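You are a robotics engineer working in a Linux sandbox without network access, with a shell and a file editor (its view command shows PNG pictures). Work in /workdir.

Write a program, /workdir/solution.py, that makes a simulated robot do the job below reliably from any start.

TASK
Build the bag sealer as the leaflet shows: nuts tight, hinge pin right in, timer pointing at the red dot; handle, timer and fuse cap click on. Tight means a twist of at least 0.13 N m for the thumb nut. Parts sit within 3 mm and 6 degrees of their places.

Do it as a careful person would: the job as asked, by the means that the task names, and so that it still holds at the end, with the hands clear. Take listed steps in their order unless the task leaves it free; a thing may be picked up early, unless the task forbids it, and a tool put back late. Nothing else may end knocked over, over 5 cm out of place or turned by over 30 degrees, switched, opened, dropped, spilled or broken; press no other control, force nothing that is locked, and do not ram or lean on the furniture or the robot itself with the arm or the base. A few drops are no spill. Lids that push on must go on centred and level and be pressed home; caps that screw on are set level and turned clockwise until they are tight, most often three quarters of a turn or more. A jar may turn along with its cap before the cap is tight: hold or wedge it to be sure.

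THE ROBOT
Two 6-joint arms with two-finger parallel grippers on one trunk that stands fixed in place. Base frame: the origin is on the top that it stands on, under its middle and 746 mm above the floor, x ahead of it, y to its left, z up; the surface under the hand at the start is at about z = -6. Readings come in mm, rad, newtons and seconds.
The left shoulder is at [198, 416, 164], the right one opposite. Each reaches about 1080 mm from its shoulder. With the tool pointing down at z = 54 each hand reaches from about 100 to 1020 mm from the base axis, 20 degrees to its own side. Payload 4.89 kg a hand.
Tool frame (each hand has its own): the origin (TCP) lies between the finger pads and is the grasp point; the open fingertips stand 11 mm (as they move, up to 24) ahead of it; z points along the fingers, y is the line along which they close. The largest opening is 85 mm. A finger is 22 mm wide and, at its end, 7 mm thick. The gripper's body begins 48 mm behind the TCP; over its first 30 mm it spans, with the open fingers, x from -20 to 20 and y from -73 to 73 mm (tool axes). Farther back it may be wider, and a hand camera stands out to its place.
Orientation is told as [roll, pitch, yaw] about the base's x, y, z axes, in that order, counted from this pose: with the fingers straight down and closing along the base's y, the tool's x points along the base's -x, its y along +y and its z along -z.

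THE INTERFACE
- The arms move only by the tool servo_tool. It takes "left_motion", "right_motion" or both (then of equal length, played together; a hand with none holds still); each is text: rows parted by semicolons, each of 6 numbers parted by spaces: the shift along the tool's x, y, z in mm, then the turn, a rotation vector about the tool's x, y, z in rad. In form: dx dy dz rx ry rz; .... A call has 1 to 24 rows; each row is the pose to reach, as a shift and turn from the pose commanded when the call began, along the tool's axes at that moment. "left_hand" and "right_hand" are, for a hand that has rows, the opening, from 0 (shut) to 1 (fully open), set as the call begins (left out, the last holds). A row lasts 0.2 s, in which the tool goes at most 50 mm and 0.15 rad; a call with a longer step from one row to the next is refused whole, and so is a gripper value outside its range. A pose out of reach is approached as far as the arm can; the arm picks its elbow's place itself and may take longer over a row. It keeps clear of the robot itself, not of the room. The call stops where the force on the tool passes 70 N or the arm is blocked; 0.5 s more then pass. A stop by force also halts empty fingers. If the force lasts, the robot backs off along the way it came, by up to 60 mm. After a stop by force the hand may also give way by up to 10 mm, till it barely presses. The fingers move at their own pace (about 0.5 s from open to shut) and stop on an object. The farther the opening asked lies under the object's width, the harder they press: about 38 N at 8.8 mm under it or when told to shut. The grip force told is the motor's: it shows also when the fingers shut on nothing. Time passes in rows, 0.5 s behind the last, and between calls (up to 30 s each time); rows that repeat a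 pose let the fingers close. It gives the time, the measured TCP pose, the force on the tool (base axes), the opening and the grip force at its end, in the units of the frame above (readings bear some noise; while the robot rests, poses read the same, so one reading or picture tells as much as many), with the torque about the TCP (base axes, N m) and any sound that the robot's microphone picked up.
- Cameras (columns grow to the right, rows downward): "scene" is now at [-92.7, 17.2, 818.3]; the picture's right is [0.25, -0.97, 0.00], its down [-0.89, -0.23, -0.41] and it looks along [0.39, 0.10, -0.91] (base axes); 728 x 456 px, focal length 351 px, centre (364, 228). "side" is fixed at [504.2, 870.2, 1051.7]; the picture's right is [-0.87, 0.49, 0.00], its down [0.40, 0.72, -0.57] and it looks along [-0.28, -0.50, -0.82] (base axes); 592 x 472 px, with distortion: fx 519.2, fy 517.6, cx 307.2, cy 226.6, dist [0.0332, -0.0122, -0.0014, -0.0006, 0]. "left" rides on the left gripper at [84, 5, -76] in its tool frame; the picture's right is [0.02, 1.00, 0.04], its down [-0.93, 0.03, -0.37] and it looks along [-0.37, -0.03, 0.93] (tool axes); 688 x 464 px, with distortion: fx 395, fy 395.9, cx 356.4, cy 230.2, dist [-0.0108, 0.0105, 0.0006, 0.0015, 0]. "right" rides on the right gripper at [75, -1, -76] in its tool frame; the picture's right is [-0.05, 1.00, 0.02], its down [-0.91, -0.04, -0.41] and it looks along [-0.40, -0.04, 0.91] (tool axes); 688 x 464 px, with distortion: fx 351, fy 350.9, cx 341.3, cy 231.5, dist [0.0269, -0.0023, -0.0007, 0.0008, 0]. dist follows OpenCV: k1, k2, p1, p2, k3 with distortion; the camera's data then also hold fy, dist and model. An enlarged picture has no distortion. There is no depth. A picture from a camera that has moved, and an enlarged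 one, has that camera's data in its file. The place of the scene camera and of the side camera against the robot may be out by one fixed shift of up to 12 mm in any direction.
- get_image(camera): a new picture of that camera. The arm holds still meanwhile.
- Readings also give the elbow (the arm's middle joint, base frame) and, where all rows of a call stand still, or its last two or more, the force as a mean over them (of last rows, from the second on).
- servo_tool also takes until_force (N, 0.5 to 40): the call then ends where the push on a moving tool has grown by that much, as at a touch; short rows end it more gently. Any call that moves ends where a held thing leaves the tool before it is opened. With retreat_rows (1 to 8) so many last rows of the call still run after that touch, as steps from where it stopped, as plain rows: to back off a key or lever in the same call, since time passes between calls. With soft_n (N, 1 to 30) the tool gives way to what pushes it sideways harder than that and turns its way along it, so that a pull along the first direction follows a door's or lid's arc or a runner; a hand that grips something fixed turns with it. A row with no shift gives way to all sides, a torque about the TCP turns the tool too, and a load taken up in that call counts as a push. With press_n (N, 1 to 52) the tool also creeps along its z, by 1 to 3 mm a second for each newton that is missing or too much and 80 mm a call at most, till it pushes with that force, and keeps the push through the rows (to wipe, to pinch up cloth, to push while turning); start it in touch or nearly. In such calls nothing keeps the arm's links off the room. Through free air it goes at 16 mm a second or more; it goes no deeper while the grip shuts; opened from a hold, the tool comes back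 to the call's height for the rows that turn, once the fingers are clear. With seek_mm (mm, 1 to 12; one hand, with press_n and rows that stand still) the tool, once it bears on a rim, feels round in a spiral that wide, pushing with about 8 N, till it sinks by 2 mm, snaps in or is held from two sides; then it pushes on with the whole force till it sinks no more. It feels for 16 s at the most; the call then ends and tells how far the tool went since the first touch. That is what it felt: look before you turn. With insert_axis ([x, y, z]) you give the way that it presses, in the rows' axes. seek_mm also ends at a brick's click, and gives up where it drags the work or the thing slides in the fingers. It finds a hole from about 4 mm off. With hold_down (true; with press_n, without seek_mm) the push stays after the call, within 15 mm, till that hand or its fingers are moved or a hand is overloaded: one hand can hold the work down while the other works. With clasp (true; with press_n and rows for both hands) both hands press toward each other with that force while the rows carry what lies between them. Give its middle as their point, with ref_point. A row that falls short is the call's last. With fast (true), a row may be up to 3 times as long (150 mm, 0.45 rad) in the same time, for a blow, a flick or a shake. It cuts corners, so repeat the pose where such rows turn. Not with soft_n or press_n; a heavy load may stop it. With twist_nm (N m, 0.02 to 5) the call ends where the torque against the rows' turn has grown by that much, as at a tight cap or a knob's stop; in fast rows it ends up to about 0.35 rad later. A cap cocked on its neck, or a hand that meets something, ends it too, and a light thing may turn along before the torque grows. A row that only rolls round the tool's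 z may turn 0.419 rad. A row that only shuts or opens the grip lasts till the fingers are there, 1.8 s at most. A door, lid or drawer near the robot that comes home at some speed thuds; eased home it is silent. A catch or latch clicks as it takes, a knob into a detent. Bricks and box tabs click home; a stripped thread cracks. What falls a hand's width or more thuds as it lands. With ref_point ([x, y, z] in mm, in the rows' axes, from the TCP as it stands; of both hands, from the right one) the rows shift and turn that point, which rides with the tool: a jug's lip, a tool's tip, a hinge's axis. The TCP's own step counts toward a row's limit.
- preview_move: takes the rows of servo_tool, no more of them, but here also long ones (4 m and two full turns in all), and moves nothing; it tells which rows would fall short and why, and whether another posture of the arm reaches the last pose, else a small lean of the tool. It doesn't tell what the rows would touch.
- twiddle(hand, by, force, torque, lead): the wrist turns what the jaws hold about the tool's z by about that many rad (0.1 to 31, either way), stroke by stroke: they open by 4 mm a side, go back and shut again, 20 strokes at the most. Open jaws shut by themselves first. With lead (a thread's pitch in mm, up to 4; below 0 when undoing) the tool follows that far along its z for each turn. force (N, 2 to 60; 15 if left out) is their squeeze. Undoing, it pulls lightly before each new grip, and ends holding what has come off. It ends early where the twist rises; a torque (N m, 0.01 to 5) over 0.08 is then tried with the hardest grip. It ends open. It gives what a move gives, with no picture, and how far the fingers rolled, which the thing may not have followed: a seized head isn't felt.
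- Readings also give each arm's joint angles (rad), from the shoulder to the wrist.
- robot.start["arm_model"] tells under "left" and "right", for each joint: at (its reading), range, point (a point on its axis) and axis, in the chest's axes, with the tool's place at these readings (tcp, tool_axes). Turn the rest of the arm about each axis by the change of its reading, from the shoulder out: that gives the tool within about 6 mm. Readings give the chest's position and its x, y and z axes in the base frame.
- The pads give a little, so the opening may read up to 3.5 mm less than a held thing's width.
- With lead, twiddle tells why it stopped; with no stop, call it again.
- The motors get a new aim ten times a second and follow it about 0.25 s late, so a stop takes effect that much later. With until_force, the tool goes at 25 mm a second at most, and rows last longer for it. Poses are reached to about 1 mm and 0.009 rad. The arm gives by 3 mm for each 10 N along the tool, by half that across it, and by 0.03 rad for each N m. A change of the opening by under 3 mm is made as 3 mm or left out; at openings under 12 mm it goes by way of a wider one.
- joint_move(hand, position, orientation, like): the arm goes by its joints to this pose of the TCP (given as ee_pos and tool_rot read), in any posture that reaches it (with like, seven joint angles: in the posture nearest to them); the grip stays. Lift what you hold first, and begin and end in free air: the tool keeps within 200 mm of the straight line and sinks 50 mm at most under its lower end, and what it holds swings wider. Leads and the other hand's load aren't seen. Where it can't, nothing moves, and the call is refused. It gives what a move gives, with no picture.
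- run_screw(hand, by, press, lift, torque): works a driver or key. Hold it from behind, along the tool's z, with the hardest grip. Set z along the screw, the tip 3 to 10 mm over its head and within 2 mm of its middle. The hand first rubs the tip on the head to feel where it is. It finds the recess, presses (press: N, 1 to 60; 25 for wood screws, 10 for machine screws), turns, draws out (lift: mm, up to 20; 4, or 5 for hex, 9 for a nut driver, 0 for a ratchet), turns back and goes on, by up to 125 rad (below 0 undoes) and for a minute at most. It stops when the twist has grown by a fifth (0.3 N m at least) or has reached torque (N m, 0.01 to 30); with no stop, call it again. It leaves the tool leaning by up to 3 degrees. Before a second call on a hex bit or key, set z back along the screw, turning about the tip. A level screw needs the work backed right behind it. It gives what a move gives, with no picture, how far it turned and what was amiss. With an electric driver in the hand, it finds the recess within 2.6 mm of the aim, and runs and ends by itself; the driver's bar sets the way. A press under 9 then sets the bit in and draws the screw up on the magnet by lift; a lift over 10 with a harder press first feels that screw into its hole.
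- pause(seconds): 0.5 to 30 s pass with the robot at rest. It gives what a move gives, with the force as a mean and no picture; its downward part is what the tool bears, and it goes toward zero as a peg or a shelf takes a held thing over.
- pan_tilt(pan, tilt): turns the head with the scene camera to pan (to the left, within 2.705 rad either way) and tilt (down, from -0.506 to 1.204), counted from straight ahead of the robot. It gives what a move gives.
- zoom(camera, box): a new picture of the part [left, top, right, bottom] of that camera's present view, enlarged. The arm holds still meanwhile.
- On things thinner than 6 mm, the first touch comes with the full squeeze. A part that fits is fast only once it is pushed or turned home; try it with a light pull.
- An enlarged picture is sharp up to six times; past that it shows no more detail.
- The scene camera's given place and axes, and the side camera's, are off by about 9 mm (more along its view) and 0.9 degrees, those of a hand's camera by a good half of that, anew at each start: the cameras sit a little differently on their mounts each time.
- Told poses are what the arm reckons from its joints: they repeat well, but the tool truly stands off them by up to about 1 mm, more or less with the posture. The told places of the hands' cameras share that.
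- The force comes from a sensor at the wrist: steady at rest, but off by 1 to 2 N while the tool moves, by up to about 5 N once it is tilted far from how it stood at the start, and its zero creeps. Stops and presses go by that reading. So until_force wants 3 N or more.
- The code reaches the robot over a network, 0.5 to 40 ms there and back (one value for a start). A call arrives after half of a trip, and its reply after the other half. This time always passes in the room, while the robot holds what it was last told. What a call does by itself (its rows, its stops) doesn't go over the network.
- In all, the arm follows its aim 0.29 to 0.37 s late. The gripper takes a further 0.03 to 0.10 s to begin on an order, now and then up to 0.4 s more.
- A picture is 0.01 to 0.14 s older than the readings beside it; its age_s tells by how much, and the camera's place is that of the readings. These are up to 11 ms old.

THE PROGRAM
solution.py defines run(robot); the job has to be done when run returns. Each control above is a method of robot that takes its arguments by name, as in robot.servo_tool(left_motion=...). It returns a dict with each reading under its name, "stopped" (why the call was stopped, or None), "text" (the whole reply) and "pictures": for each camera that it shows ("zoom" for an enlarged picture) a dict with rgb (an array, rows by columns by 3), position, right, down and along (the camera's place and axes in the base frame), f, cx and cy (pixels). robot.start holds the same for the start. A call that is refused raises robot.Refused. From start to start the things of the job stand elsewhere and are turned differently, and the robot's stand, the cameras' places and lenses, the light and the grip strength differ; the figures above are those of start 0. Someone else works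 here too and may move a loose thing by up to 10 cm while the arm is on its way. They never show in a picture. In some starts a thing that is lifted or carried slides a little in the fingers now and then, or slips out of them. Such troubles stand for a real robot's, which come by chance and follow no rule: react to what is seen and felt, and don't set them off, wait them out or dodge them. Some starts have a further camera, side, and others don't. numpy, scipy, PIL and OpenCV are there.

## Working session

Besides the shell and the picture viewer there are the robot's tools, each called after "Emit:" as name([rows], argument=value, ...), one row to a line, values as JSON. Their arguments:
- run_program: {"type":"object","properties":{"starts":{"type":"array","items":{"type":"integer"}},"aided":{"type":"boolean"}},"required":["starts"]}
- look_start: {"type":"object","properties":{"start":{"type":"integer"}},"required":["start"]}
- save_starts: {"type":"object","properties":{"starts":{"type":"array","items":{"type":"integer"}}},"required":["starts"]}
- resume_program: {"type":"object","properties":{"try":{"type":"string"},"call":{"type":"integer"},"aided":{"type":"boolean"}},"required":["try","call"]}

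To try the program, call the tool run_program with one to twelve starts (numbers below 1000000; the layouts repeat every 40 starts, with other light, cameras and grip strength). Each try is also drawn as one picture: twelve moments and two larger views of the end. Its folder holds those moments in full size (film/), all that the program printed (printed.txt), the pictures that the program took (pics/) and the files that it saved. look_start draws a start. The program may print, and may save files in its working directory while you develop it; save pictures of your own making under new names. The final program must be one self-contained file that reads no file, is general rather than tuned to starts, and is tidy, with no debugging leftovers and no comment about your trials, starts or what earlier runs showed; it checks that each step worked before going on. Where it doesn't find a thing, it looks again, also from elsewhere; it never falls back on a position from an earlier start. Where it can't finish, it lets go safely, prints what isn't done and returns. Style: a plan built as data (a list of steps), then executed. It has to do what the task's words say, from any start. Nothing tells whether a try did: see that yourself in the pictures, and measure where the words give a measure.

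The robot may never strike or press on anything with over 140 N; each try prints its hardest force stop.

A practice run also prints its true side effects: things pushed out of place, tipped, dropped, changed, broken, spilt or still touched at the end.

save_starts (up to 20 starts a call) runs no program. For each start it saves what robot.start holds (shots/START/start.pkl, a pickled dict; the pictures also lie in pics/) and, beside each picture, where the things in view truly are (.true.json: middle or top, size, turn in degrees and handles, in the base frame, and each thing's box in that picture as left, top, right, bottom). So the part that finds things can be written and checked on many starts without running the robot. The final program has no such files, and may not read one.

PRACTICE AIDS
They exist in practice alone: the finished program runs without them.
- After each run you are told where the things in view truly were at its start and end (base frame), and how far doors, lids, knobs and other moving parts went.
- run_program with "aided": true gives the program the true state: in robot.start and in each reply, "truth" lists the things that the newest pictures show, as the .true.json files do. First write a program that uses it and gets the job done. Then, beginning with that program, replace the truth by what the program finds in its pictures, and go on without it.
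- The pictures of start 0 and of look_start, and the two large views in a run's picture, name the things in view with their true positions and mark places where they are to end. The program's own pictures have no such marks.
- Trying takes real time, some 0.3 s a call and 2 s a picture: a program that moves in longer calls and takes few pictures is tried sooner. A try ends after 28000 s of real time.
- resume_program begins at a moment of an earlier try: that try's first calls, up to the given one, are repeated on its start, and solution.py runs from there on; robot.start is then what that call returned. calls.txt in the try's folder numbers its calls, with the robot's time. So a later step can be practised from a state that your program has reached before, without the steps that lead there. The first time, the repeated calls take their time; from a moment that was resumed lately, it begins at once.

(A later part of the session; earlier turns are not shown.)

View /tmp/leaf.png

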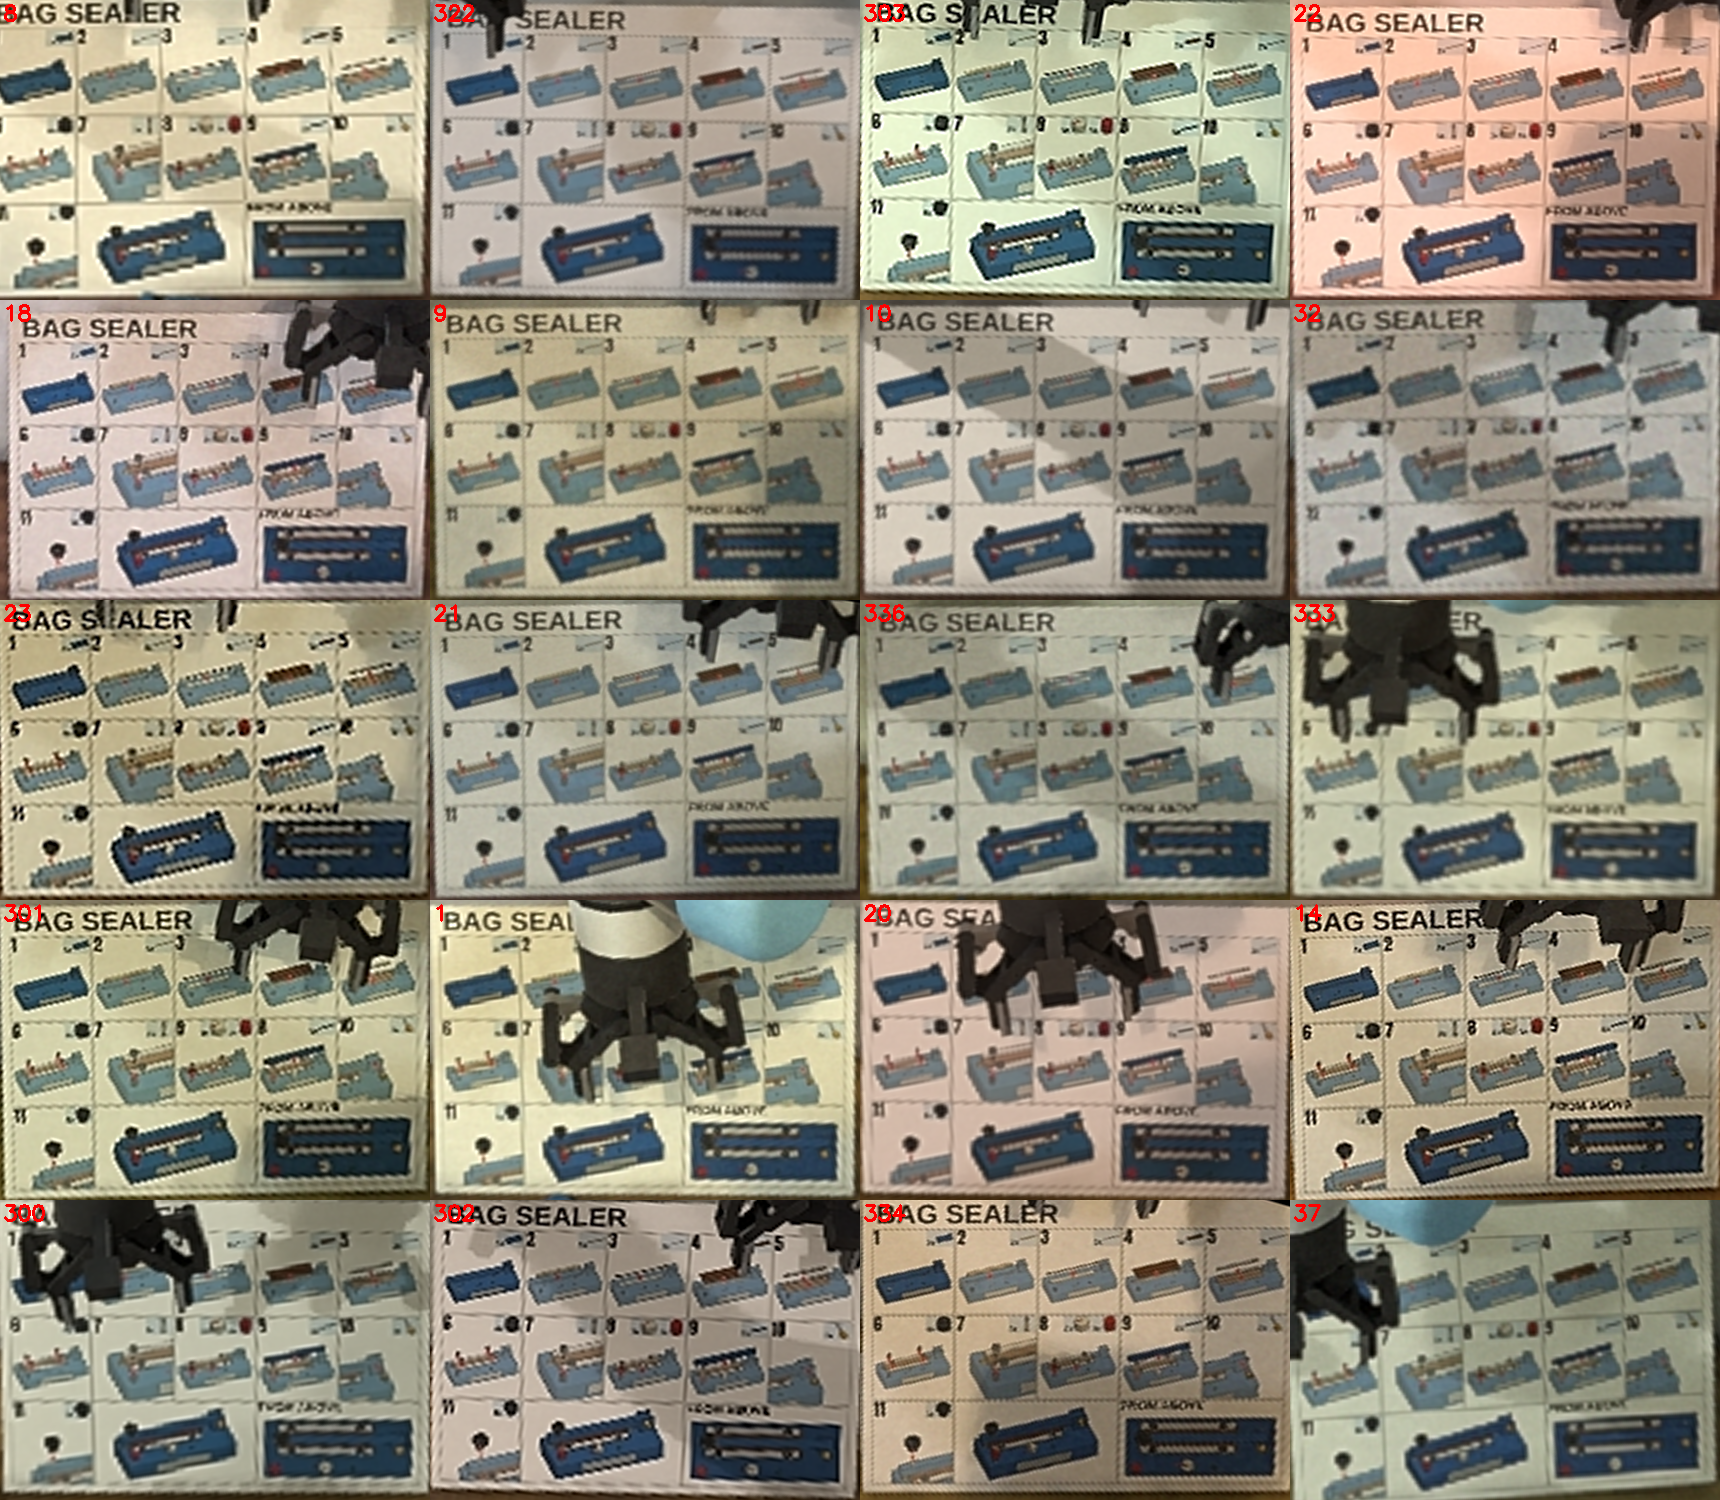

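Emit:
run_program(starts=[567,568,569,570,571,572,573,574,575,576,577,578])

```text
start 567: the program ran to its end; ended at 1907 s after 965 calls; force stops 0; side effects: none; picture: runs/036_start567/film.png
truly, at the start (base frame, mm): sealer body middle [228.0, -40.0, 48.0], turned -66.0 degrees; insulating bar middle [360.0, -282.0, 21.0], turned 6.0 degrees; heating strip middle [275.0, 159.0, 18.0], turned -161.0 degrees; non-stick cover middle [343.0, -351.0, 18.0], turned -4.0 degrees; clamp strip middle [260.0, 244.0, 19.0], turned 21.0 degrees; clamp strip middle [264.0, 202.0, 19.0], turned 11.0 degrees; ceramic fuse middle [253.0, 301.0, 23.0], turned -126.0 degrees; pressure arm middle [333.0, -436.0, 33.0], turned -4.0 degrees; hinge pin middle [380.0, 295.0, 15.0], turned -80.0 degrees; thumb nut middle [116.0, 181.0, 5.0], turned 91.0 degrees; thumb nut middle [127.0, 303.0, 14.0], turned -31.0 degrees; thumb nut middle [175.0, 279.0, 14.0], turned -56.0 degrees; thumb nut middle [195.0, 314.0, 14.0], turned -69.0 degrees; fuse cap middle [163.0, 323.0, 20.0], turned 57.0 degrees; timer knob middle [349.0, 327.0, 17.0], turned -69.0 degrees; arm handle middle [392.0, 384.0, 23.0], turned 41.0 degrees
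truly, at the end (base frame, mm): sealer body middle [226.0, -40.0, 48.0], turned -66.0 degrees; insulating bar middle [233.0, -11.0, 53.0], turned 114.0 degrees; heating strip middle [234.0, -11.0, 61.0], turned 114.0 degrees; non-stick cover middle [234.0, -10.0, 58.0], turned 114.0 degrees; clamp strip middle [255.0, -1.0, 59.0], turned -66.0 degrees; clamp strip middle [212.0, -20.0, 59.0], turned -66.0 degrees; ceramic fuse middle [139.0, 52.0, 70.0], turned -101.0 degrees; pressure arm middle [242.0, -28.0, 83.0], turned -66.0 degrees; hinge pin middle [287.0, -140.0, 81.0], turned -65.0 degrees; thumb nut middle [185.0, 40.0, 67.0], turned -177.0 degrees; thumb nut middle [228.0, 59.0, 67.0], turned 16.0 degrees; thumb nut middle [282.0, -61.0, 67.0], turned 103.0 degrees; thumb nut middle [239.0, -80.0, 67.0], turned -83.0 degrees; fuse cap middle [139.0, 53.0, 77.0], turned 130.0 degrees; timer knob middle [183.0, -34.0, 64.0], turned -66.0 degrees; arm handle middle [199.0, 67.0, 107.0], turned -70.0 degrees
ceramic fuse: it is no longer where it was seen
The bag sealer is built.

start 568: the program ran to its end; ended at 1777 s after 961 calls; force stops 0; side effects: none; picture: runs/036_start568/film.png
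truly, at the start (base frame, mm): sealer body middle [353.0, -52.0, 50.0], turned 168.0 degrees; insulating bar middle [278.0, -251.0, 22.0], turned 18.0 degrees; heating strip middle [372.0, 217.0, 19.0], turned 5.0 degrees; non-stick cover middle [302.0, -326.0, 19.0], turned 18.0 degrees; clamp strip middle [369.0, 306.0, 19.0], turned -170.0 degrees; clamp strip middle [372.0, 254.0, 19.0], turned 1.0 degrees; ceramic fuse middle [363.0, 344.0, 24.0], turned 39.0 degrees; pressure arm middle [347.0, -414.0, 30.0], turned -175.0 degrees; hinge pin middle [506.0, 332.0, 15.0], turned -92.0 degrees; thumb nut middle [239.0, 268.0, 14.0], turned 79.0 degrees; thumb nut middle [298.0, 407.0, 14.0], turned 41.0 degrees; thumb nut middle [321.0, 332.0, 14.0], turned -112.0 degrees; thumb nut middle [347.0, 369.0, 14.0], turned 2.0 degrees; fuse cap middle [199.0, 415.0, 9.0], turned -91.0 degrees; timer knob middle [518.0, 396.0, 17.0], turned -129.0 degrees; arm handle middle [510.0, 260.0, 24.0], turned -106.0 degrees
truly, at the end (base frame, mm): sealer body middle [352.0, -52.0, 50.0], turned 168.0 degrees; insulating bar middle [373.0, -76.0, 56.0], turned -12.0 degrees; heating strip middle [372.0, -77.0, 64.0], turned -12.0 degrees; non-stick cover middle [372.0, -77.0, 61.0], turned -12.0 degrees; clamp strip middle [368.0, -101.0, 61.0], turned 168.0 degrees; clamp strip middle [378.0, -52.0, 61.0], turned -12.0 degrees; ceramic fuse middle [485.0, -36.0, 73.0], turned 40.0 degrees; pressure arm middle [353.0, -72.0, 86.0], turned 168.0 degrees; hinge pin middle [229.0, -41.0, 85.0], turned 168.0 degrees; thumb nut middle [445.0, -67.0, 70.0], turned -122.0 degrees; thumb nut middle [435.0, -115.0, 70.0], turned -134.0 degrees; thumb nut middle [300.0, -86.0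, 70.0], turned 13.0 degrees; thumb nut middle [310.0, -38.0, 70.0], turned -151.0 degrees; fuse cap middle [485.0, -36.0, 81.0], turned 77.0 degrees; timer knob middle [385.0, -19.0, 67.0], turned 168.0 degrees; arm handle middle [460.0, -95.0, 112.0], turned -121.0 degrees
thumb nut: the fingers met something beside it
The bag sealer is built.

start 569: the program ran to its end; ended at 1897 s after 978 calls; force stops 0; side effects: none; picture: runs/036_start569/film.png
truly, at the start (base frame, mm): sealer body middle [258.0, -95.0, 47.0], turned 24.0 degrees; insulating bar middle [303.0, -361.0, 19.0], turned 168.0 degrees; heating strip middle [324.0, 76.0, 15.0], turned -2.0 degrees; non-stick cover middle [308.0, -432.0, 15.0], turned -7.0 degrees; clamp strip middle [332.0, 167.0, 16.0], turned 160.0 degrees; clamp strip middle [326.0, 119.0, 16.0], turned 173.0 degrees; ceramic fuse middle [336.0, 196.0, 21.0], turned -166.0 degrees; pressure arm middle [306.0, -528.0, 26.0], turned -21.0 degrees; hinge pin middle [461.0, 195.0, 12.0], turned -92.0 degrees; thumb nut middle [228.0, 229.0, 11.0], turned -178.0 degrees; thumb nut middle [92.0, 260.0, 2.0], turned 21.0 degrees; thumb nut middle [377.0, 203.0, 11.0], turned 145.0 degrees; thumb nut middle [333.0, 261.0, 11.0], turned -154.0 degrees; fuse cap middle [204.0, 124.0, 17.0], turned -164.0 degrees; timer knob middle [195.0, 220.0, 14.0], turned 173.0 degrees; arm handle middle [428.0, 271.0, 21.0], turned -131.0 degrees
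truly, at the end (base frame, mm): sealer body middle [257.0, -95.0, 47.0], turned 25.0 degrees; insulating bar middle [226.0, -87.0, 52.0], turned -155.0 degrees; heating strip middle [226.0, -87.0, 61.0], turned 24.0 degrees; non-stick cover middle [226.0, -88.0, 57.0], turned 24.0 degrees; clamp strip middle [216.0, -64.0, 58.0], turned -156.0 degrees; clamp strip middle [236.0, -110.0, 58.0], turned -156.0 degrees; ceramic fuse middle [159.0, -188.0, 69.0], turned 161.0 degrees; pressure arm middle [245.0, -79.0, 83.0], turned 25.0 degrees; hinge pin middle [363.0, -31.0, 82.0], turned 24.0 degrees; thumb nut middle [173.0, -139.0, 67.0], turned 148.0 degrees; thumb nut middle [152.0, -94.0, 67.0], turned -25.0 degrees; thumb nut middle [279.0, -36.0, 67.0], turned 80.0 degrees; thumb nut middle [300.0, -81.0, 67.0], turned 138.0 degrees; fuse cap middle [159.0, -188.0, 77.0], turned -97.0 degrees; timer knob middle [250.0, -141.0, 63.0], turned 25.0 degrees; arm handle middle [145.0, -124.0, 109.0], turned -90.0 degrees
pressure arm: it has slipped out of the fingers
The bag sealer is built.

start 570: the program ran to its end; ended at 1880 s after 1023 calls; force stops 0; side effects: none; picture: runs/036_start570/film.png
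truly, at the start (base frame, mm): sealer body middle [317.0, -69.0, 46.0], turned 71.0 degrees; insulating bar middle [394.0, -268.0, 18.0], turned 20.0 degrees; heating strip middle [256.0, 149.0, 14.0], turned -169.0 degrees; non-stick cover middle [395.0, -349.0, 14.0], turned 12.0 degrees; clamp strip middle [241.0, 235.0, 15.0], turned -166.0 degrees; clamp strip middle [249.0, 187.0, 15.0], turned 16.0 degrees; ceramic fuse middle [214.0, 283.0, 20.0], turned 128.0 degrees; pressure arm middle [371.0, -519.0, 11.0], turned 37.0 degrees; hinge pin middle [360.0, 294.0, 11.0], turned -79.0 degrees; thumb nut middle [139.0, 263.0, 10.0], turned -143.0 degrees; thumb nut middle [266.0, 297.0, 10.0], turned 75.0 degrees; thumb nut middle [177.0, 345.0, 10.0], turned 7.0 degrees; fuse cap middle [105.0, 192.0, 16.0], turned -126.0 degrees; timer knob middle [375.0, 243.0, 13.0], turned -54.0 degrees; arm handle middle [224.0, 314.0, 20.0], turned 118.0 degrees; leaflet middle [572.0, 64.0, 128.0], turned -78.0 degrees
truly, at the end (base frame, mm): sealer body middle [315.0, -68.0, 46.0], turned 71.0 degrees; insulating bar middle [289.0, -85.0, 51.0], turned -109.0 degrees; heating strip middle [289.0, -85.0, 59.0], turned 71.0 degrees; non-stick cover middle [289.0, -85.0, 56.0], turned 71.0 degrees; clamp strip middle [266.0, -77.0, 56.0], turned 71.0 degrees; clamp strip middle [311.0, -93.0, 56.0], turned -109.0 degrees; ceramic fuse middle [315.0, -200.0, 68.0], turned 170.0 degrees; pressure arm middle [295.0, -67.0, 81.0], turned 72.0 degrees; hinge pin middle [340.0, 51.0, 80.0], turned 72.0 degrees; thumb nut middle [290.0, -157.0, 65.0], turned 3.0 degrees; thumb nut middle [244.0, -142.0, 65.0], turned 60.0 degrees; thumb nut middle [287.0, -12.0, 65.0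], turned -153.0 degrees; thumb nut middle [334.0, -28.0, 65.0], turned -8.0 degrees; fuse cap middle [316.0, -200.0, 76.0], turned -82.0 degrees; timer knob middle [343.0, -103.0, 62.0], turned 71.0 degrees; arm handle middle [261.0, -170.0, 107.0], turned 118.0 degrees
clamp strip: the arms are in each other's way
The bag sealer is built.

start 571: the program ran to its end; ended at 1661 s after 918 calls; force stops 0; side effects: none; picture: runs/036_start571/film.png
truly, at the start (base frame, mm): sealer body middle [442.0, 88.0, 46.0], turned 101.0 degrees; insulating bar middle [319.0, -150.0, 18.0], turned 172.0 degrees; heating strip middle [371.0, 295.0, 17.0], turned -12.0 degrees; non-stick cover middle [301.0, -232.0, 17.0], turned 7.0 degrees; clamp strip middle [385.0, 379.0, 17.0], turned 4.0 degrees; clamp strip middle [381.0, 336.0, 17.0], turned 173.0 degrees; ceramic fuse middle [376.0, 407.0, 22.0], turned -60.0 degrees; pressure arm middle [383.0, -385.0, 13.0], turned -28.0 degrees; hinge pin middle [511.0, 398.0, 13.0], turned -96.0 degrees; thumb nut middle [276.0, 422.0, 12.0], turned -142.0 degrees; thumb nut middle [293.0, 508.0, 12.0], turned 78.0 degrees; thumb nut middle [336.0, 435.0, 12.0], turned -68.0 degrees; thumb nut middle [379.0, 478.0, 12.0], turned 148.0 degrees; fuse cap middle [428.0, 421.0, 18.0], turned 152.0 degrees; timer knob middle [514.0, 359.0, 15.0], turned -155.0 degrees; arm handle middle [530.0, 285.0, 22.0], turned -108.0 degrees
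truly, at the end (base frame, mm): sealer body middle [440.0, 89.0, 46.0], turned 101.0 degrees; insulating bar middle [426.0, 62.0, 52.0], turned 101.0 degrees; heating strip middle [426.0, 62.0, 59.0], turned -79.0 degrees; non-stick cover middle [426.0, 62.0, 56.0], turned -79.0 degrees; clamp strip middle [403.0, 58.0, 57.0], turned -79.0 degrees; clamp strip middle [449.0, 67.0, 57.0], turned 101.0 degrees; ceramic fuse middle [503.0, -20.0, 68.0], turned -56.0 degrees; pressure arm middle [422.0, 80.0, 80.0], turned 102.0 degrees; hinge pin middle [404.0, 199.0, 79.0], turned 101.0 degrees; thumb nut middle [390.0, 121.0, 65.0], turned 166.0 degrees; thumb nut middle [416.0, -6.0, 65.0], turned -48.0 degrees; thumb nut middle [461.0, 3.0, 65.0], turned -180.0 degrees; thumb nut middle [436.0, 131.0, 65.0], turned 51.0 degrees; fuse cap middle [503.0, -20.0, 76.0], turned -174.0 degrees; timer knob middle [480.0, 73.0, 62.0], turned 101.0 degrees; arm handle middle [443.0, -21.0, 105.0], turned -30.0 degrees
The bag sealer is built.

start 572: the program ran to its end; ended at 1875 s after 969 calls; force stops 0; side effects: none; picture: runs/036_start572/film.png
truly, at the start (base frame, mm): sealer body middle [339.0, -125.0, 43.0], turned -154.0 degrees; insulating bar middle [362.0, -291.0, 17.0], turned -157.0 degrees; heating strip middle [303.0, 154.0, 14.0], turned 179.0 degrees; non-stick cover middle [384.0, -353.0, 14.0], turned 14.0 degrees; clamp strip middle [296.0, 232.0, 14.0], turned -13.0 degrees; clamp strip middle [296.0, 197.0, 14.0], turned 171.0 degrees; ceramic fuse middle [293.0, 294.0, 19.0], turned 18.0 degrees; pressure arm middle [411.0, -517.0, 10.0], turned -142.0 degrees; hinge pin middle [414.0, 276.0, 10.0], turned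 -85.0 degrees; thumb nut middle [181.0, 233.0, 9.0], turned 64.0 degrees; thumb nut middle [107.0, 316.0, 1.0], turned -159.0 degrees; thumb nut middle [239.0, 293.0, 9.0], turned -72.0 degrees; thumb nut middle [246.0, 372.0, 1.0], turned 74.0 degrees; fuse cap middle [111.0, 268.0, 7.0], turned -34.0 degrees; timer knob middle [428.0, 391.0, 4.0], turned 29.0 degrees; arm handle middle [404.0, 335.0, 19.0], turned 123.0 degrees
truly, at the end (base frame, mm): sealer body middle [339.0, -125.0, 43.0], turned -154.0 degrees; insulating bar middle [368.0, -131.0, 49.0], turned -154.0 degrees; heating strip middle [368.0, -131.0, 56.0], turned -154.0 degrees; non-stick cover middle [368.0, -131.0, 53.0], turned 26.0 degrees; clamp strip middle [378.0, -152.0, 54.0], turned 26.0 degrees; clamp strip middle [358.0, -110.0, 54.0], turned -154.0 degrees; ceramic fuse middle [427.0, -36.0, 64.0], turned 32.0 degrees; pressure arm middle [351.0, -140.0, 77.0], turned -154.0 degrees; hinge pin middle [241.0, -188.0, 76.0], turned -154.0 degrees; thumb nut middle [416.0, -82.0, 62.0], turned -59.0 degrees; thumb nut middle [299.0, -139.0, 62.0], turned -104.0 degrees; thumb nut middle [319.0, -181.0, 62.0], turned 174.0 degrees; thumb nut middle [436.0, -124.0, 62.0], turned -88.0 degrees; fuse cap middle [428.0, -36.0, 72.0], turned -36.0 degrees; timer knob middle [344.0, -82.0, 59.0], turned -154.0 degrees; arm handle middle [444.0, -96.0, 102.0], turned 45.0 degrees
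thumb nut: the fingers closed to 6.4 mm, not to 16.3
thumb nut: it is no longer where it was seen
thumb nut: the fingers met something beside it
The bag sealer is built.

start 573: the program ran to its end; ended at 1966 s after 941 calls; force stops 0; side effects: none; picture: runs/036_start573/film.png
truly, at the start (base frame, mm): sealer body middle [282.0, -12.0, 44.0], turned 17.0 degrees; insulating bar middle [348.0, -195.0, 16.0], turned -180.0 degrees; heating strip middle [356.0, 224.0, 12.0], turned 178.0 degrees; non-stick cover middle [343.0, -279.0, 12.0], turned 0.0 degrees; clamp strip middle [344.0, 314.0, 13.0], turned 3.0 degrees; clamp strip middle [353.0, 263.0, 13.0], turned -4.0 degrees; ceramic fuse middle [335.0, 338.0, 18.0], turned -144.0 degrees; pressure arm middle [294.0, -446.0, 8.0], turned -159.0 degrees; hinge pin middle [474.0, 361.0, 9.0], turned -83.0 degrees; thumb nut middle [209.0, 256.0, 8.0], turned 68.0 degrees; thumb nut middle [174.0, 425.0, -1.0], turned 152.0 degrees; thumb nut middle [268.0, 352.0, 8.0], turned -153.0 degrees; thumb nut middle [240.0, 421.0, 8.0], turned 106.0 degrees; fuse cap middle [350.0, 396.0, 14.0], turned -136.0 degrees; timer knob middle [227.0, 340.0, 11.0], turned -51.0 degrees; arm handle middle [487.0, 454.0, 18.0], turned 104.0 degrees
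truly, at the end (base frame, mm): sealer body middle [281.0, -12.0, 44.0], turned 17.0 degrees; insulating bar middle [252.0, 0.0, 49.0], turned -163.0 degrees; heating strip middle [252.0, 0.0, 57.0], turned -163.0 degrees; non-stick cover middle [253.0, -1.0, 54.0], turned 17.0 degrees; clamp strip middle [245.0, 23.0, 54.0], turned 17.0 degrees; clamp strip middle [260.0, -24.0, 54.0], turned 17.0 degrees; ceramic fuse middle [173.0, -90.0, 66.0], turned 128.0 degrees; pressure arm middle [271.0, 5.0, 80.0], turned 18.0 degrees; hinge pin middle [393.0, 38.0, 78.0], turned 17.0 degrees; thumb nut middle [193.0, -44.0, 63.0], turned 72.0 degrees; thumb nut middle [179.0, 3.0, 63.0], turned 79.0 degrees; thumb nut middle [310.0, 43.0, 63.0], turned 117.0 degrees; thumb nut middle [325.0, -4.0, 63.0], turned 48.0 degrees; fuse cap middle [174.0, -90.0, 74.0], turned -89.0 degrees; timer knob middle [269.0, -56.0, 60.0], turned 17.0 degrees; arm handle middle [168.0, -28.0, 105.0], turned 91.0 degrees
ceramic fuse: the right arm fell short of its way
The bag sealer is built.

start 574: the program ran to its end; ended at 1979 s after 1001 calls; force stops 0; side effects: none; picture: runs/036_start574/film.png
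truly, at the start (base frame, mm): sealer body middle [331.0, -158.0, 47.0], turned 110.0 degrees; insulating bar middle [340.0, -383.0, 19.0], turned -174.0 degrees; heating strip middle [353.0, 74.0, 16.0], turned 21.0 degrees; non-stick cover middle [317.0, -473.0, 16.0], turned -3.0 degrees; clamp strip middle [339.0, 168.0, 16.0], turned 24.0 degrees; clamp strip middle [347.0, 127.0, 16.0], turned 32.0 degrees; ceramic fuse middle [310.0, 213.0, 21.0], turned -47.0 degrees; pressure arm middle [227.0, -592.0, 27.0], turned -163.0 degrees; hinge pin middle [466.0, 216.0, 13.0], turned -82.0 degrees; thumb nut middle [223.0, 107.0, 12.0], turned 174.0 degrees; thumb nut middle [184.0, 295.0, 3.0], turned -169.0 degrees; thumb nut middle [229.0, 227.0, 12.0], turned 173.0 degrees; thumb nut middle [264.0, 250.0, 12.0], turned 157.0 degrees; fuse cap middle [328.0, 249.0, 17.0], turned 107.0 degrees; timer knob middle [368.0, 245.0, 14.0], turned -36.0 degrees; arm handle middle [489.0, 153.0, 21.0], turned -13.0 degrees
truly, at the end (base frame, mm): sealer body middle [330.0, -158.0, 47.0], turned 110.0 degrees; insulating bar middle [320.0, -187.0, 53.0], turned 110.0 degrees; heating strip middle [320.0, -188.0, 61.0], turned -70.0 degrees; non-stick cover middle [320.0, -187.0, 57.0], turned -70.0 degrees; clamp strip middle [297.0, -196.0, 58.0], turned -70.0 degrees; clamp strip middle [343.0, -179.0, 58.0], turned -70.0 degrees; ceramic fuse middle [413.0, -260.0, 70.0], turned -88.0 degrees; pressure arm middle [314.0, -168.0, 83.0], turned 111.0 degrees; hinge pin middle [274.0, -49.0, 81.0], turned 111.0 degrees; thumb nut middle [366.0, -243.0, 67.0], turned -39.0 degrees; thumb nut middle [321.0, -260.0, 67.0], turned -24.0 degrees; thumb nut middle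 [273.0, -132.0, 67.0], turned -79.0 degrees; thumb nut middle [319.0, -115.0, 67.0], turned -98.0 degrees; fuse cap middle [413.0, -260.0, 77.0], turned 115.0 degrees; timer knob middle [374.0, -167.0, 63.0], turned 110.0 degrees; arm handle middle [352.0, -269.0, 108.0], turned 37.0 degrees
The bag sealer is built.

start 575: the program ran to its end; ended at 2252 s after 1019 calls; force stops 1, the hardest at 96 N; side effects: none; picture: runs/036_start575/film.png
truly, at the start (base frame, mm): sealer body middle [327.0, -158.0, 44.0], turned -120.0 degrees; insulating bar middle [358.0, -401.0, 17.0], turned -162.0 degrees; heating strip middle [321.0, 77.0, 13.0], turned -162.0 degrees; non-stick cover middle [371.0, -478.0, 13.0], turned 23.0 degrees; clamp strip middle [293.0, 162.0, 14.0], turned -165.0 degrees; clamp strip middle [307.0, 124.0, 14.0], turned -168.0 degrees; ceramic fuse middle [269.0, 209.0, 19.0], turned 64.0 degrees; pressure arm middle [395.0, -549.0, 26.0], turned 16.0 degrees; hinge pin middle [409.0, 229.0, 10.0], turned -74.0 degrees; thumb nut middle [167.0, 143.0, 9.0], turned -76.0 degrees; thumb nut middle [197.0, 215.0, 9.0], turned 112.0 degrees; thumb nut middle [237.0, 200.0, 9.0], turned -74.0 degrees; thumb nut middle [179.0, 273.0, 0.0], turned 180.0 degrees; fuse cap middle [156.0, 7.0, 6.0], turned -15.0 degrees; timer knob middle [327.0, 290.0, 12.0], turned 135.0 degrees; arm handle middle [441.0, 292.0, 10.0], turned -116.0 degrees
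truly, at the end (base frame, mm): sealer body middle [326.0, -157.0, 44.0], turned -120.0 degrees; insulating bar middle [355.0, -146.0, 50.0], turned -120.0 degrees; heating strip middle [356.0, -146.0, 58.0], turned -120.0 degrees; non-stick cover middle [356.0, -147.0, 54.0], turned 60.0 degrees; clamp strip middle [376.0, -158.0, 55.0], turned 60.0 degrees; clamp strip middle [335.0, -134.0, 55.0], turned -120.0 degrees; ceramic fuse middle [134.0, -154.0, -2.0], turned 60.0 degrees; pressure arm middle [395.0, -549.0, 26.0], turned 16.0 degrees; hinge pin middle [409.0, 231.0, 10.0], turned -76.0 degrees; thumb nut middle [368.0, -75.0, 64.0], turned -132.0 degrees; thumb nut middle [300.0, -193.0, 64.0], turned -1.0 degrees; thumb nut middle [342.0, -217.0, 64.0], turned 155.0 degrees; thumb nut middle [410.0, -100.0, 64.0], turned 103.0 degrees; fuse cap middle [156.0, 7.0, 6.0], turned -15.0 degrees; timer knob middle [328.0, 291.0, 12.0], turned 134.0 degrees; arm handle middle [441.0, 292.0, 10.0], turned -116.0 degrees
ceramic fuse: it has slipped out of the fingers
ceramic fuse: it has slipped out of the fingers
ceramic fuse: it does not come up
Not done: ceramic fuse, fuse cap, timer knob, pressure arm, hinge pin, arm handle

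start 576: the program ran to its end; ended at 821 s after 504 calls; force stops 0; side effects: none; picture: runs/036_start576/film.png
truly, at the start (base frame, mm): sealer body middle [323.0, -26.0, 46.0], turned 11.0 degrees; insulating bar middle [304.0, -273.0, 20.0], turned -6.0 degrees; heating strip middle [367.0, 154.0, 16.0], turned 0.0 degrees; non-stick cover middle [295.0, -347.0, 16.0], turned -6.0 degrees; clamp strip middle [377.0, 236.0, 17.0], turned -15.0 degrees; clamp strip middle [371.0, 197.0, 17.0], turned 170.0 degrees; ceramic fuse middle [393.0, 273.0, 21.0], turned -149.0 degrees; pressure arm middle [183.0, -271.0, 27.0], turned -98.0 degrees; hinge pin middle [504.0, 249.0, 13.0], turned -99.0 degrees; thumb nut middle [195.0, 335.0, 4.0], turned -80.0 degrees; thumb nut middle [276.0, 324.0, 12.0], turned -17.0 degrees; thumb nut middle [317.0, 310.0, 12.0], turned 27.0 degrees; thumb nut middle [324.0, 383.0, 4.0], turned -145.0 degrees; fuse cap middle [427.0, 285.0, 18.0], turned 176.0 degrees; timer knob middle [515.0, 172.0, 15.0], turned -136.0 degrees; arm handle middle [378.0, 349.0, 21.0], turned -151.0 degrees
truly, at the end (base frame, mm): sealer body middle [323.0, -26.0, 46.0], turned 11.0 degrees; insulating bar middle [297.0, -12.0, 52.0], turned 11.0 degrees; heating strip middle [296.0, -12.0, 60.0], turned 11.0 degrees; non-stick cover middle [85.0, 142.0, 2.0], turned 150.0 degrees; clamp strip middle [377.0, 236.0, 17.0], turned -15.0 degrees; clamp strip middle [371.0, 197.0, 17.0], turned 170.0 degrees; ceramic fuse middle [393.0, 273.0, 21.0], turned -149.0 degrees; pressure arm middle [183.0, -271.0, 27.0], turned -98.0 degrees; hinge pin middle [504.0, 249.0, 13.0], turned -99.0 degrees; thumb nut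 middle [195.0, 335.0, 4.0], turned -80.0 degrees; thumb nut middle [276.0, 324.0, 12.0], turned -17.0 degrees; thumb nut middle [317.0, 310.0, 12.0], turned 27.0 degrees; thumb nut middle [324.0, 383.0, 4.0], turned -145.0 degrees; fuse cap middle [427.0, 285.0, 18.0], turned 176.0 degrees; timer knob middle [515.0, 172.0, 15.0], turned -136.0 degrees; arm handle middle [378.0, 349.0, 21.0], turned -151.0 degrees
non-stick cover: the body no longer stands where it stood
non-stick cover: the body no longer stands where it stood
non-stick cover: the body no longer stands where it stood
non-stick cover: the body no longer stands where it stood
non-stick cover: the body no longer stands where it stood
non-stick cover: the body no longer stands where it stood
non-stick cover: the body no longer stands where it stood
non-stick cover: the body no longer stands where it stood
non-stick cover: the body no longer stands where it stood
non-stick cover: the body no longer stands where it stood
Not done: non-stick cover, clamp strip, clamp strip, thumb nut, thumb nut, thumb nut, thumb nut, ceramic fuse, fuse cap, timer knob, pressure arm, hinge pin, arm handle

start 577: the program ran to its end; ended at 1768 s after 995 calls; force stops 0; side effects: none; picture: runs/036_start577/film.png
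truly, at the start (base frame, mm): sealer body middle [289.0, -4.0, 48.0], turned -47.0 degrees; insulating bar middle [340.0, -216.0, 21.0], turned -163.0 degrees; heating strip middle [307.0, 206.0, 18.0], turned 7.0 degrees; non-stick cover middle [356.0, -289.0, 18.0], turned 22.0 degrees; clamp strip middle [296.0, 293.0, 18.0], turned 172.0 degrees; clamp strip middle [303.0, 248.0, 18.0], turned -175.0 degrees; ceramic fuse middle [293.0, 324.0, 23.0], turned 68.0 degrees; pressure arm middle [408.0, -415.0, 20.0], turned 29.0 degrees; hinge pin middle [420.0, 329.0, 15.0], turned -86.0 degrees; thumb nut middle [190.0, 347.0, 14.0], turned 35.0 degrees; thumb nut middle [156.0, 375.0, 14.0], turned 145.0 degrees; thumb nut middle [223.0, 344.0, 14.0], turned 137.0 degrees; thumb nut middle [295.0, 405.0, 14.0], turned -96.0 degrees; fuse cap middle [168.0, 297.0, 19.0], turned 57.0 degrees; timer knob middle [434.0, 284.0, 17.0], turned 99.0 degrees; arm handle middle [256.0, 372.0, 23.0], turned -78.0 degrees
truly, at the end (base frame, mm): sealer body middle [288.0, -6.0, 48.0], turned -47.0 degrees; insulating bar middle [286.0, 24.0, 53.0], turned 133.0 degrees; heating strip middle [285.0, 24.0, 61.0], turned -47.0 degrees; non-stick cover middle [286.0, 25.0, 58.0], turned 133.0 degrees; clamp strip middle [302.0, 40.0, 58.0], turned 133.0 degrees; clamp strip middle [269.0, 8.0, 58.0], turned 133.0 degrees; ceramic fuse middle [176.0, 53.0, 69.0], turned -2.0 degrees; pressure arm middle [298.0, 11.0, 82.0], turned -47.0 degrees; hinge pin middle [377.0, -80.0, 81.0], turned -47.0 degrees; thumb nut middle [347.0, -7.0, 66.0], turned -110.0 degrees; thumb nut middle [313.0, -39.0, 66.0], turned -52.0 degrees; thumb nut middle [223.0, 56.0, 66.0], turned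 97.0 degrees; thumb nut middle [257.0, 88.0, 66.0], turned -141.0 degrees; fuse cap middle [176.0, 53.0, 76.0], turned 82.0 degrees; timer knob middle [245.0, -14.0, 63.0], turned -46.0 degrees; arm handle middle [227.0, 86.0, 106.0], turned -83.0 degrees
The bag sealer is built.

start 578: the program ran to its end; ended at 1952 s after 1004 calls; force stops 0; side effects: none; picture: runs/036_start578/film.png
truly, at the start (base frame, mm): sealer body middle [316.0, -8.0, 49.0], turned 178.0 degrees; insulating bar middle [419.0, -302.0, 22.0], turned -173.0 degrees; heating strip middle [331.0, 115.0, 18.0], turned -169.0 degrees; non-stick cover middle [417.0, -390.0, 18.0], turned 6.0 degrees; clamp strip middle [321.0, 204.0, 19.0], turned 17.0 degrees; clamp strip middle [328.0, 156.0, 19.0], turned 7.0 degrees; ceramic fuse middle [316.0, 239.0, 24.0], turned -100.0 degrees; pressure arm middle [437.0, -546.0, 9.0], turned -169.0 degrees; hinge pin middle [442.0, 253.0, 15.0], turned -82.0 degrees; thumb nut middle [217.0, 162.0, 14.0], turned 140.0 degrees; thumb nut middle [197.0, 286.0, 14.0], turned 152.0 degrees; thumb nut middle [310.0, 308.0, 14.0], turned 17.0 degrees; thumb nut middle [246.0, 305.0, 14.0], turned 1.0 degrees; fuse cap middle [229.0, 330.0, 11.0], turned 96.0 degrees; timer knob middle [278.0, 320.0, 17.0], turned -100.0 degrees; arm handle middle [473.0, 214.0, 24.0], turned 19.0 degrees
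truly, at the end (base frame, mm): sealer body middle [315.0, -9.0, 49.0], turned 179.0 degrees; insulating bar middle [339.0, -28.0, 55.0], turned 179.0 degrees; heating strip middle [339.0, -28.0, 63.0], turned 178.0 degrees; non-stick cover middle [339.0, -29.0, 59.0], turned -2.0 degrees; clamp strip middle [338.0, -52.0, 60.0], turned -1.0 degrees; clamp strip middle [339.0, -5.0, 60.0], turned -1.0 degrees; ceramic fuse middle [439.0, 31.0, 71.0], turned -109.0 degrees; pressure arm middle [320.0, -29.0, 84.0], turned 178.0 degrees; hinge pin middle [196.0, -20.0, 83.0], turned 178.0 degrees; thumb nut middle [407.0, -6.0, 68.0], turned 6.0 degrees; thumb nut middle [271.0, -51.0, 68.0], turned 46.0 degrees; thumb nut middle [405.0, -54.0, 68.0], turned -156.0 degrees; thumb nut middle [272.0, -3.0, 68.0], turned 169.0 degrees; fuse cap middle [439.0, 31.0, 79.0], turned 145.0 degrees; timer knob middle [340.0, 28.0, 65.0], turned 178.0 degrees; arm handle middle [426.0, -32.0, 109.0], turned 8.0 degrees
thumb nut: it is no longer where it was seen
The bag sealer is built.
```

```bash
cd /workdir; cat dev/replay.py | head -60; for s in 575 576; do wc -l runs/036_start$s/calls.txt; done; sed -n 180,235p runs/036_start576/calls.txt | cut -c1-150; cat src/i_measure.py
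```

```text
# replays the pictures of a run without log; the arm's moves are kinematic
exec(open('/workdir/dev/sv.py').read())
Rig.travel=_tr
from pc import pics
class Replay(Fake):
    def __init__(s,run):
        Fake.__init__(s,int(run.split('start')[1])); s.pics=pics(run); s.call=0
        s.mounts={h:inverse(s.P(h))@told_pose(s.start['pictures'][h]) for h in HANDS}
    def take(s,camera,key):
        s.call=min(k for k in s.pics if k>s.call); f=s.pics[s.call]; assert f.endswith(key+'.png'),(s.call,f,key)
        p=loadpic(f)
        if camera in HANDS:
            Q=told_pose(p)@inverse(s.mounts[camera]); d=norm(place_of(Q)-place_of(s.P(camera)))
            if d>6: print('   (diverged',s.call,round(d),')')
            s.now=dict(s.now); s.now[camera+'_ee_pos']=place_of(Q); s.now[camera+'_tool_rot']=Rotation.from_matrix((Q@DOWN)[:3,:3]).as_euler('xyz')
            q=joints_for(camera,Q)
            if q is not None: s.now[camera+'_joint angles']=np.insert(q,2,0)
        return dict(s.now,text='',pictures={key:p})
    def zoom(s,camera,box): return s.take(camera,'zoom')
    def get_image(s,camera): return s.take(camera,camera)
1019 runs/036_start575/calls.txt
504 runs/036_start576/calls.txt
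180 344.2 s zoom
181 344.3 s zoom
182 344.7 s zoom
183 344.8 s zoom
184 344.8 s zoom
185 347.1 s servo_tool
186 347.1 s zoom
187 347.1 s zoom
188 347.1 s zoom
189 347.2 s zoom
190 347.7 s zoom
191 347.7 s zoom
192 347.8 s zoom
193 349.4 s servo_tool
194 350.5 s servo_tool
195 351.6 s servo_tool
196 352.7 s servo_tool
197 353.8 s servo_tool
198 354.9 s servo_tool
199 355.9 s servo_tool
200 357.0 s servo_tool
201 358.1 s servo_tool
202 359.8 s servo_tool
203 361.3 s servo_tool
204 362.6 s servo_tool
205 362.6 s zoom
206 362.6 s zoom
207 362.6 s zoom
208 362.6 s zoom
209 363.1 s zoom
210 363.2 s zoom
211 363.2 s zoom
212 368.5 s servo_tool
213 368.5 s zoom
214 368.6 s zoom
215 370.2 s servo_tool
216 370.3 s zoom
217 370.3 s zoom
218 372.1 s servo_tool
219 373.2 s servo_tool
220 374.3 s servo_tool
221 375.6 s servo_tool
222 377.0 s servo_tool
223 379.2 s servo_tool
224 382.3 s servo_tool
225 384.9 s servo_tool
226 390.1 s servo_tool
227 390.2 s zoom
228 390.2 s zoom
229 390.2 s zoom
230 390.2 s zoom
231 390.8 s zoom
232 390.8 s zoom
233 390.8 s zoom
234 393.1 s servo_tool
235 393.1 s zoom
# ---------------------------------------------------------------- measuring a part

def resting(kind, pose):
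    """The pose swung to the nearest in which the part lies square to the table."""
    up = pose[2, :3]
    faces = [EZ, -EZ] + ([unit(up * (1, 1, 0))] if kind.round else [EY, -EY])
    return swung(pose, apply(pose, kind.shape.middle), pose[:3, :3] @ max(faces, key=lambda face: face @ up), EZ)


def fit_part(kind, pose, views, blinds, reaches=(4, 2, 1, 0.5), sag=0.0, known=True):
    """Fit a part's model to the views. A lean too slight to show on so small a part is taken out.

    A long part that is seen from one side alone keeps its known distance and slope.
    """
    slack, spacing = (np.array([4, 4, 4, 0.15, 0.15, 0]), 1.0) if kind.round else (np.array([4, 4, 4, 0.04, 0.15, 0.15]), 1.5)
    if known and views and not kind.round:
        sides = unit(apply(inverse(pose), [view.eye for view in views]) * (0, 1, 1))
        if np.ptp(sides, axis=0).max() < 0.15:
            facing = np.arange(3) == np.abs(sides[0]).argmax()
            slack *= np.r_[~facing, facing]
    fit = fit_edges(kind.shape, pose, views, slack, reaches, spacing, blinds, pose[:3, :3], sag)
    size = np.ptp(kind.shape.corners, axis=0)
    levers = np.maximum(np.roll(size, 1), np.roll(size, 2)) / 2
    leans = turn_of(inverse(fit.pose) @ resting(kind, fit.pose))
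    slight = (levers < 23) & (np.abs(leans) * levers < 1.1)
    if kind.round:
        slight &= np.abs(fit.pose[2, :3]) < 0.5
    pose = fit.pose @ turned_about(np.eye(4), kind.shape.middle, leans * slight)
    slack[3:] *= ~slight
    return fit_edges(kind.shape, pose, views, slack, (0.8, 0.4, 0.35), spacing, blinds, pose[:3, :3], fit.sag)


def fit_held(kind, poses, tool, views, blinds):
    """Fit a part that is or was in the fingers: at one of these poses, or slid or swung from the first."""
    sags = (0, 4, 7) if kind.shape.limp else (0,)
    fit = best_fit([fit_part(kind, pose, views, blinds, sag=sag) for pose in poses for sag in sags])
    if fit.score < 0.6 or fit.weakest < 0.4:
        log("  poor", fit.score, fit.weakest, fit.count)  # DEV
        starts = [shift(*slide * tool[:3, axis]) @ poses[0] for axis in range(3) for slide in (-12, -6, 6, 12)]
        starts += [turned_about(poses[0], apply(tool, (0, 0, 15)), swing / kind.shape.radius * tool[:3, 1])
                   for swing in (-24, -16, -8, 8, 16, 24)]
        rival = best_fit([fit_part(kind, start, views, blinds, (6, 4, 2, 1, 0.5), fit.sag) for start in starts])
        if rival.count > fit.count / 2 and (merit(rival) > 1.08 * merit(fit) or rival.weakest > fit.weakest + 0.2):
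            return rival
    return fit


def backing(kind, fit, views, blinds):
    """How well the views from one place bear a fit out by themselves."""
    slack = 0.7, 0.7, 0.7, 0.005, 0.005, 0.005
    return fit_edges(kind.shape, fit.pose, views, slack, (1, 0.5, 0.35), 1.2, blinds, sag=fit.sag).score


def close_ups(bench, hand, kind, pose, border=6.0):
    """Enlarged pictures of the part: all of it, and the ends of a long one."""
    rig = bench.rig
    views = [rig.look(hand, apply(pose, kind.shape.corners), border)]
    if not kind.round:
        foci = apply(pose, kind.foci)
        views += [rig.look(hand, focus, border + 14 + kind.shape.corners[:, 1].max())
                  for focus in foci[rig.frames(hand, rig.pose(hand), foci)]]
    return views


def with_pointer(kind, pose, views):
    """The knob's pose, turned so that its x axis runs along its red pointer."""
    radius, _, top = kind.shape.corners.max(0)
    cells = plan_grid((-radius, radius), (-radius, radius), 0.2, 1.02 * top)
    cells = cells[norm(cells[..., :2]) < 0.88 * radius]
    points, spread, side = apply(pose, cells), np.zeros((2, 2)), np.zeros(2)
    for view in views:
        colours = np.log(sample(view.tones(1), view.project(points)) + 8)
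        redness = colours[:, 0] - colours[:, 1]
        red = cells[(redness > np.median(redness) + 0.45) & view.sees(points, [(kind.shape, pose)]), :2]
        if len(red) > 150:
            spread, side = spread + len(red) * np.cov(red.T), side + red.sum(0)
    way = np.linalg.eigh(spread)[1][:, 1]
    way *= way @ side
    return pose @ turn(np.arctan2(way[1], way[0]) * EZ) if side.any() else pose


def mouth_shows(kind, pose, view, blinds):
    """Above 0 if the view shows the lower end as the open one, below 0 if as the closed one.

    The open end of the cap is dark inside; that of the knob bears no pointer.
    """
    facing = unit(place_of(pose) - view.eye) @ pose[:3, 2]
    rims = np.array([apply(pose, circle(0, EZ, share * kind.shape.corners[:, 0].max(), 60)[0]) for share in (0.61, 0.87)])
    seen = view.sees(rims, blinds).all(0)
    if facing < 0.1 or seen.mean() < 0.4:
        return 0.0
    inner, outer = np.log(sample(view.tones(1), view.project(rims[:, seen])) + 8)
    if kind.name == "fuse cap":
        return facing * np.clip(np.quantile((outer - inner).mean(1), 0.75) - 0.33, -0.2, 0.2)
    redness = inner[:, 0] - inner[:, 1]
    return facing * (-1 if redness.max() > np.median(redness) + 0.45 else 0.5 * seen.all())


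def oriented(kind, pose, views, blinds):
    """The pose, put right in what the outline does not tell: which end is which, and where the knob points."""
    if kind.name == "pressure arm":
        ends = pose, pose @ turned_about(np.eye(4), kind.shape.middle, PI * EZ)
        signs = arm_shape(signs_only=True).scaled(kind.shape.radius / SHAPES[kind.name].radius)
        fits = [fit_edges(signs, end, views, (0.7, 0.7, 0.7, 0, 0, 0), (1, 0.5, 0.35), 0.6, blinds) for end in ends]
        log("  signs", [(round(float(f.score), 2), f.count) for f in fits])  # DEV
        return ends[1] if fits[1].count > 40 and fits[1].score > 0.35 and merit(fits[1]) > 1.6 * merit(fits[0]) else pose
    if kind.name in ("fuse cap", "timer knob"):
        ends = pose, pose @ turned_about(np.eye(4), kind.shape.middle, PI * EX)
        pose = max(ends, key=lambda end: sum(mouth_shows(kind, end, view, blinds) for view in views))
    return with_pointer(kind, pose, views) if kind.name == "timer knob" else pose
```

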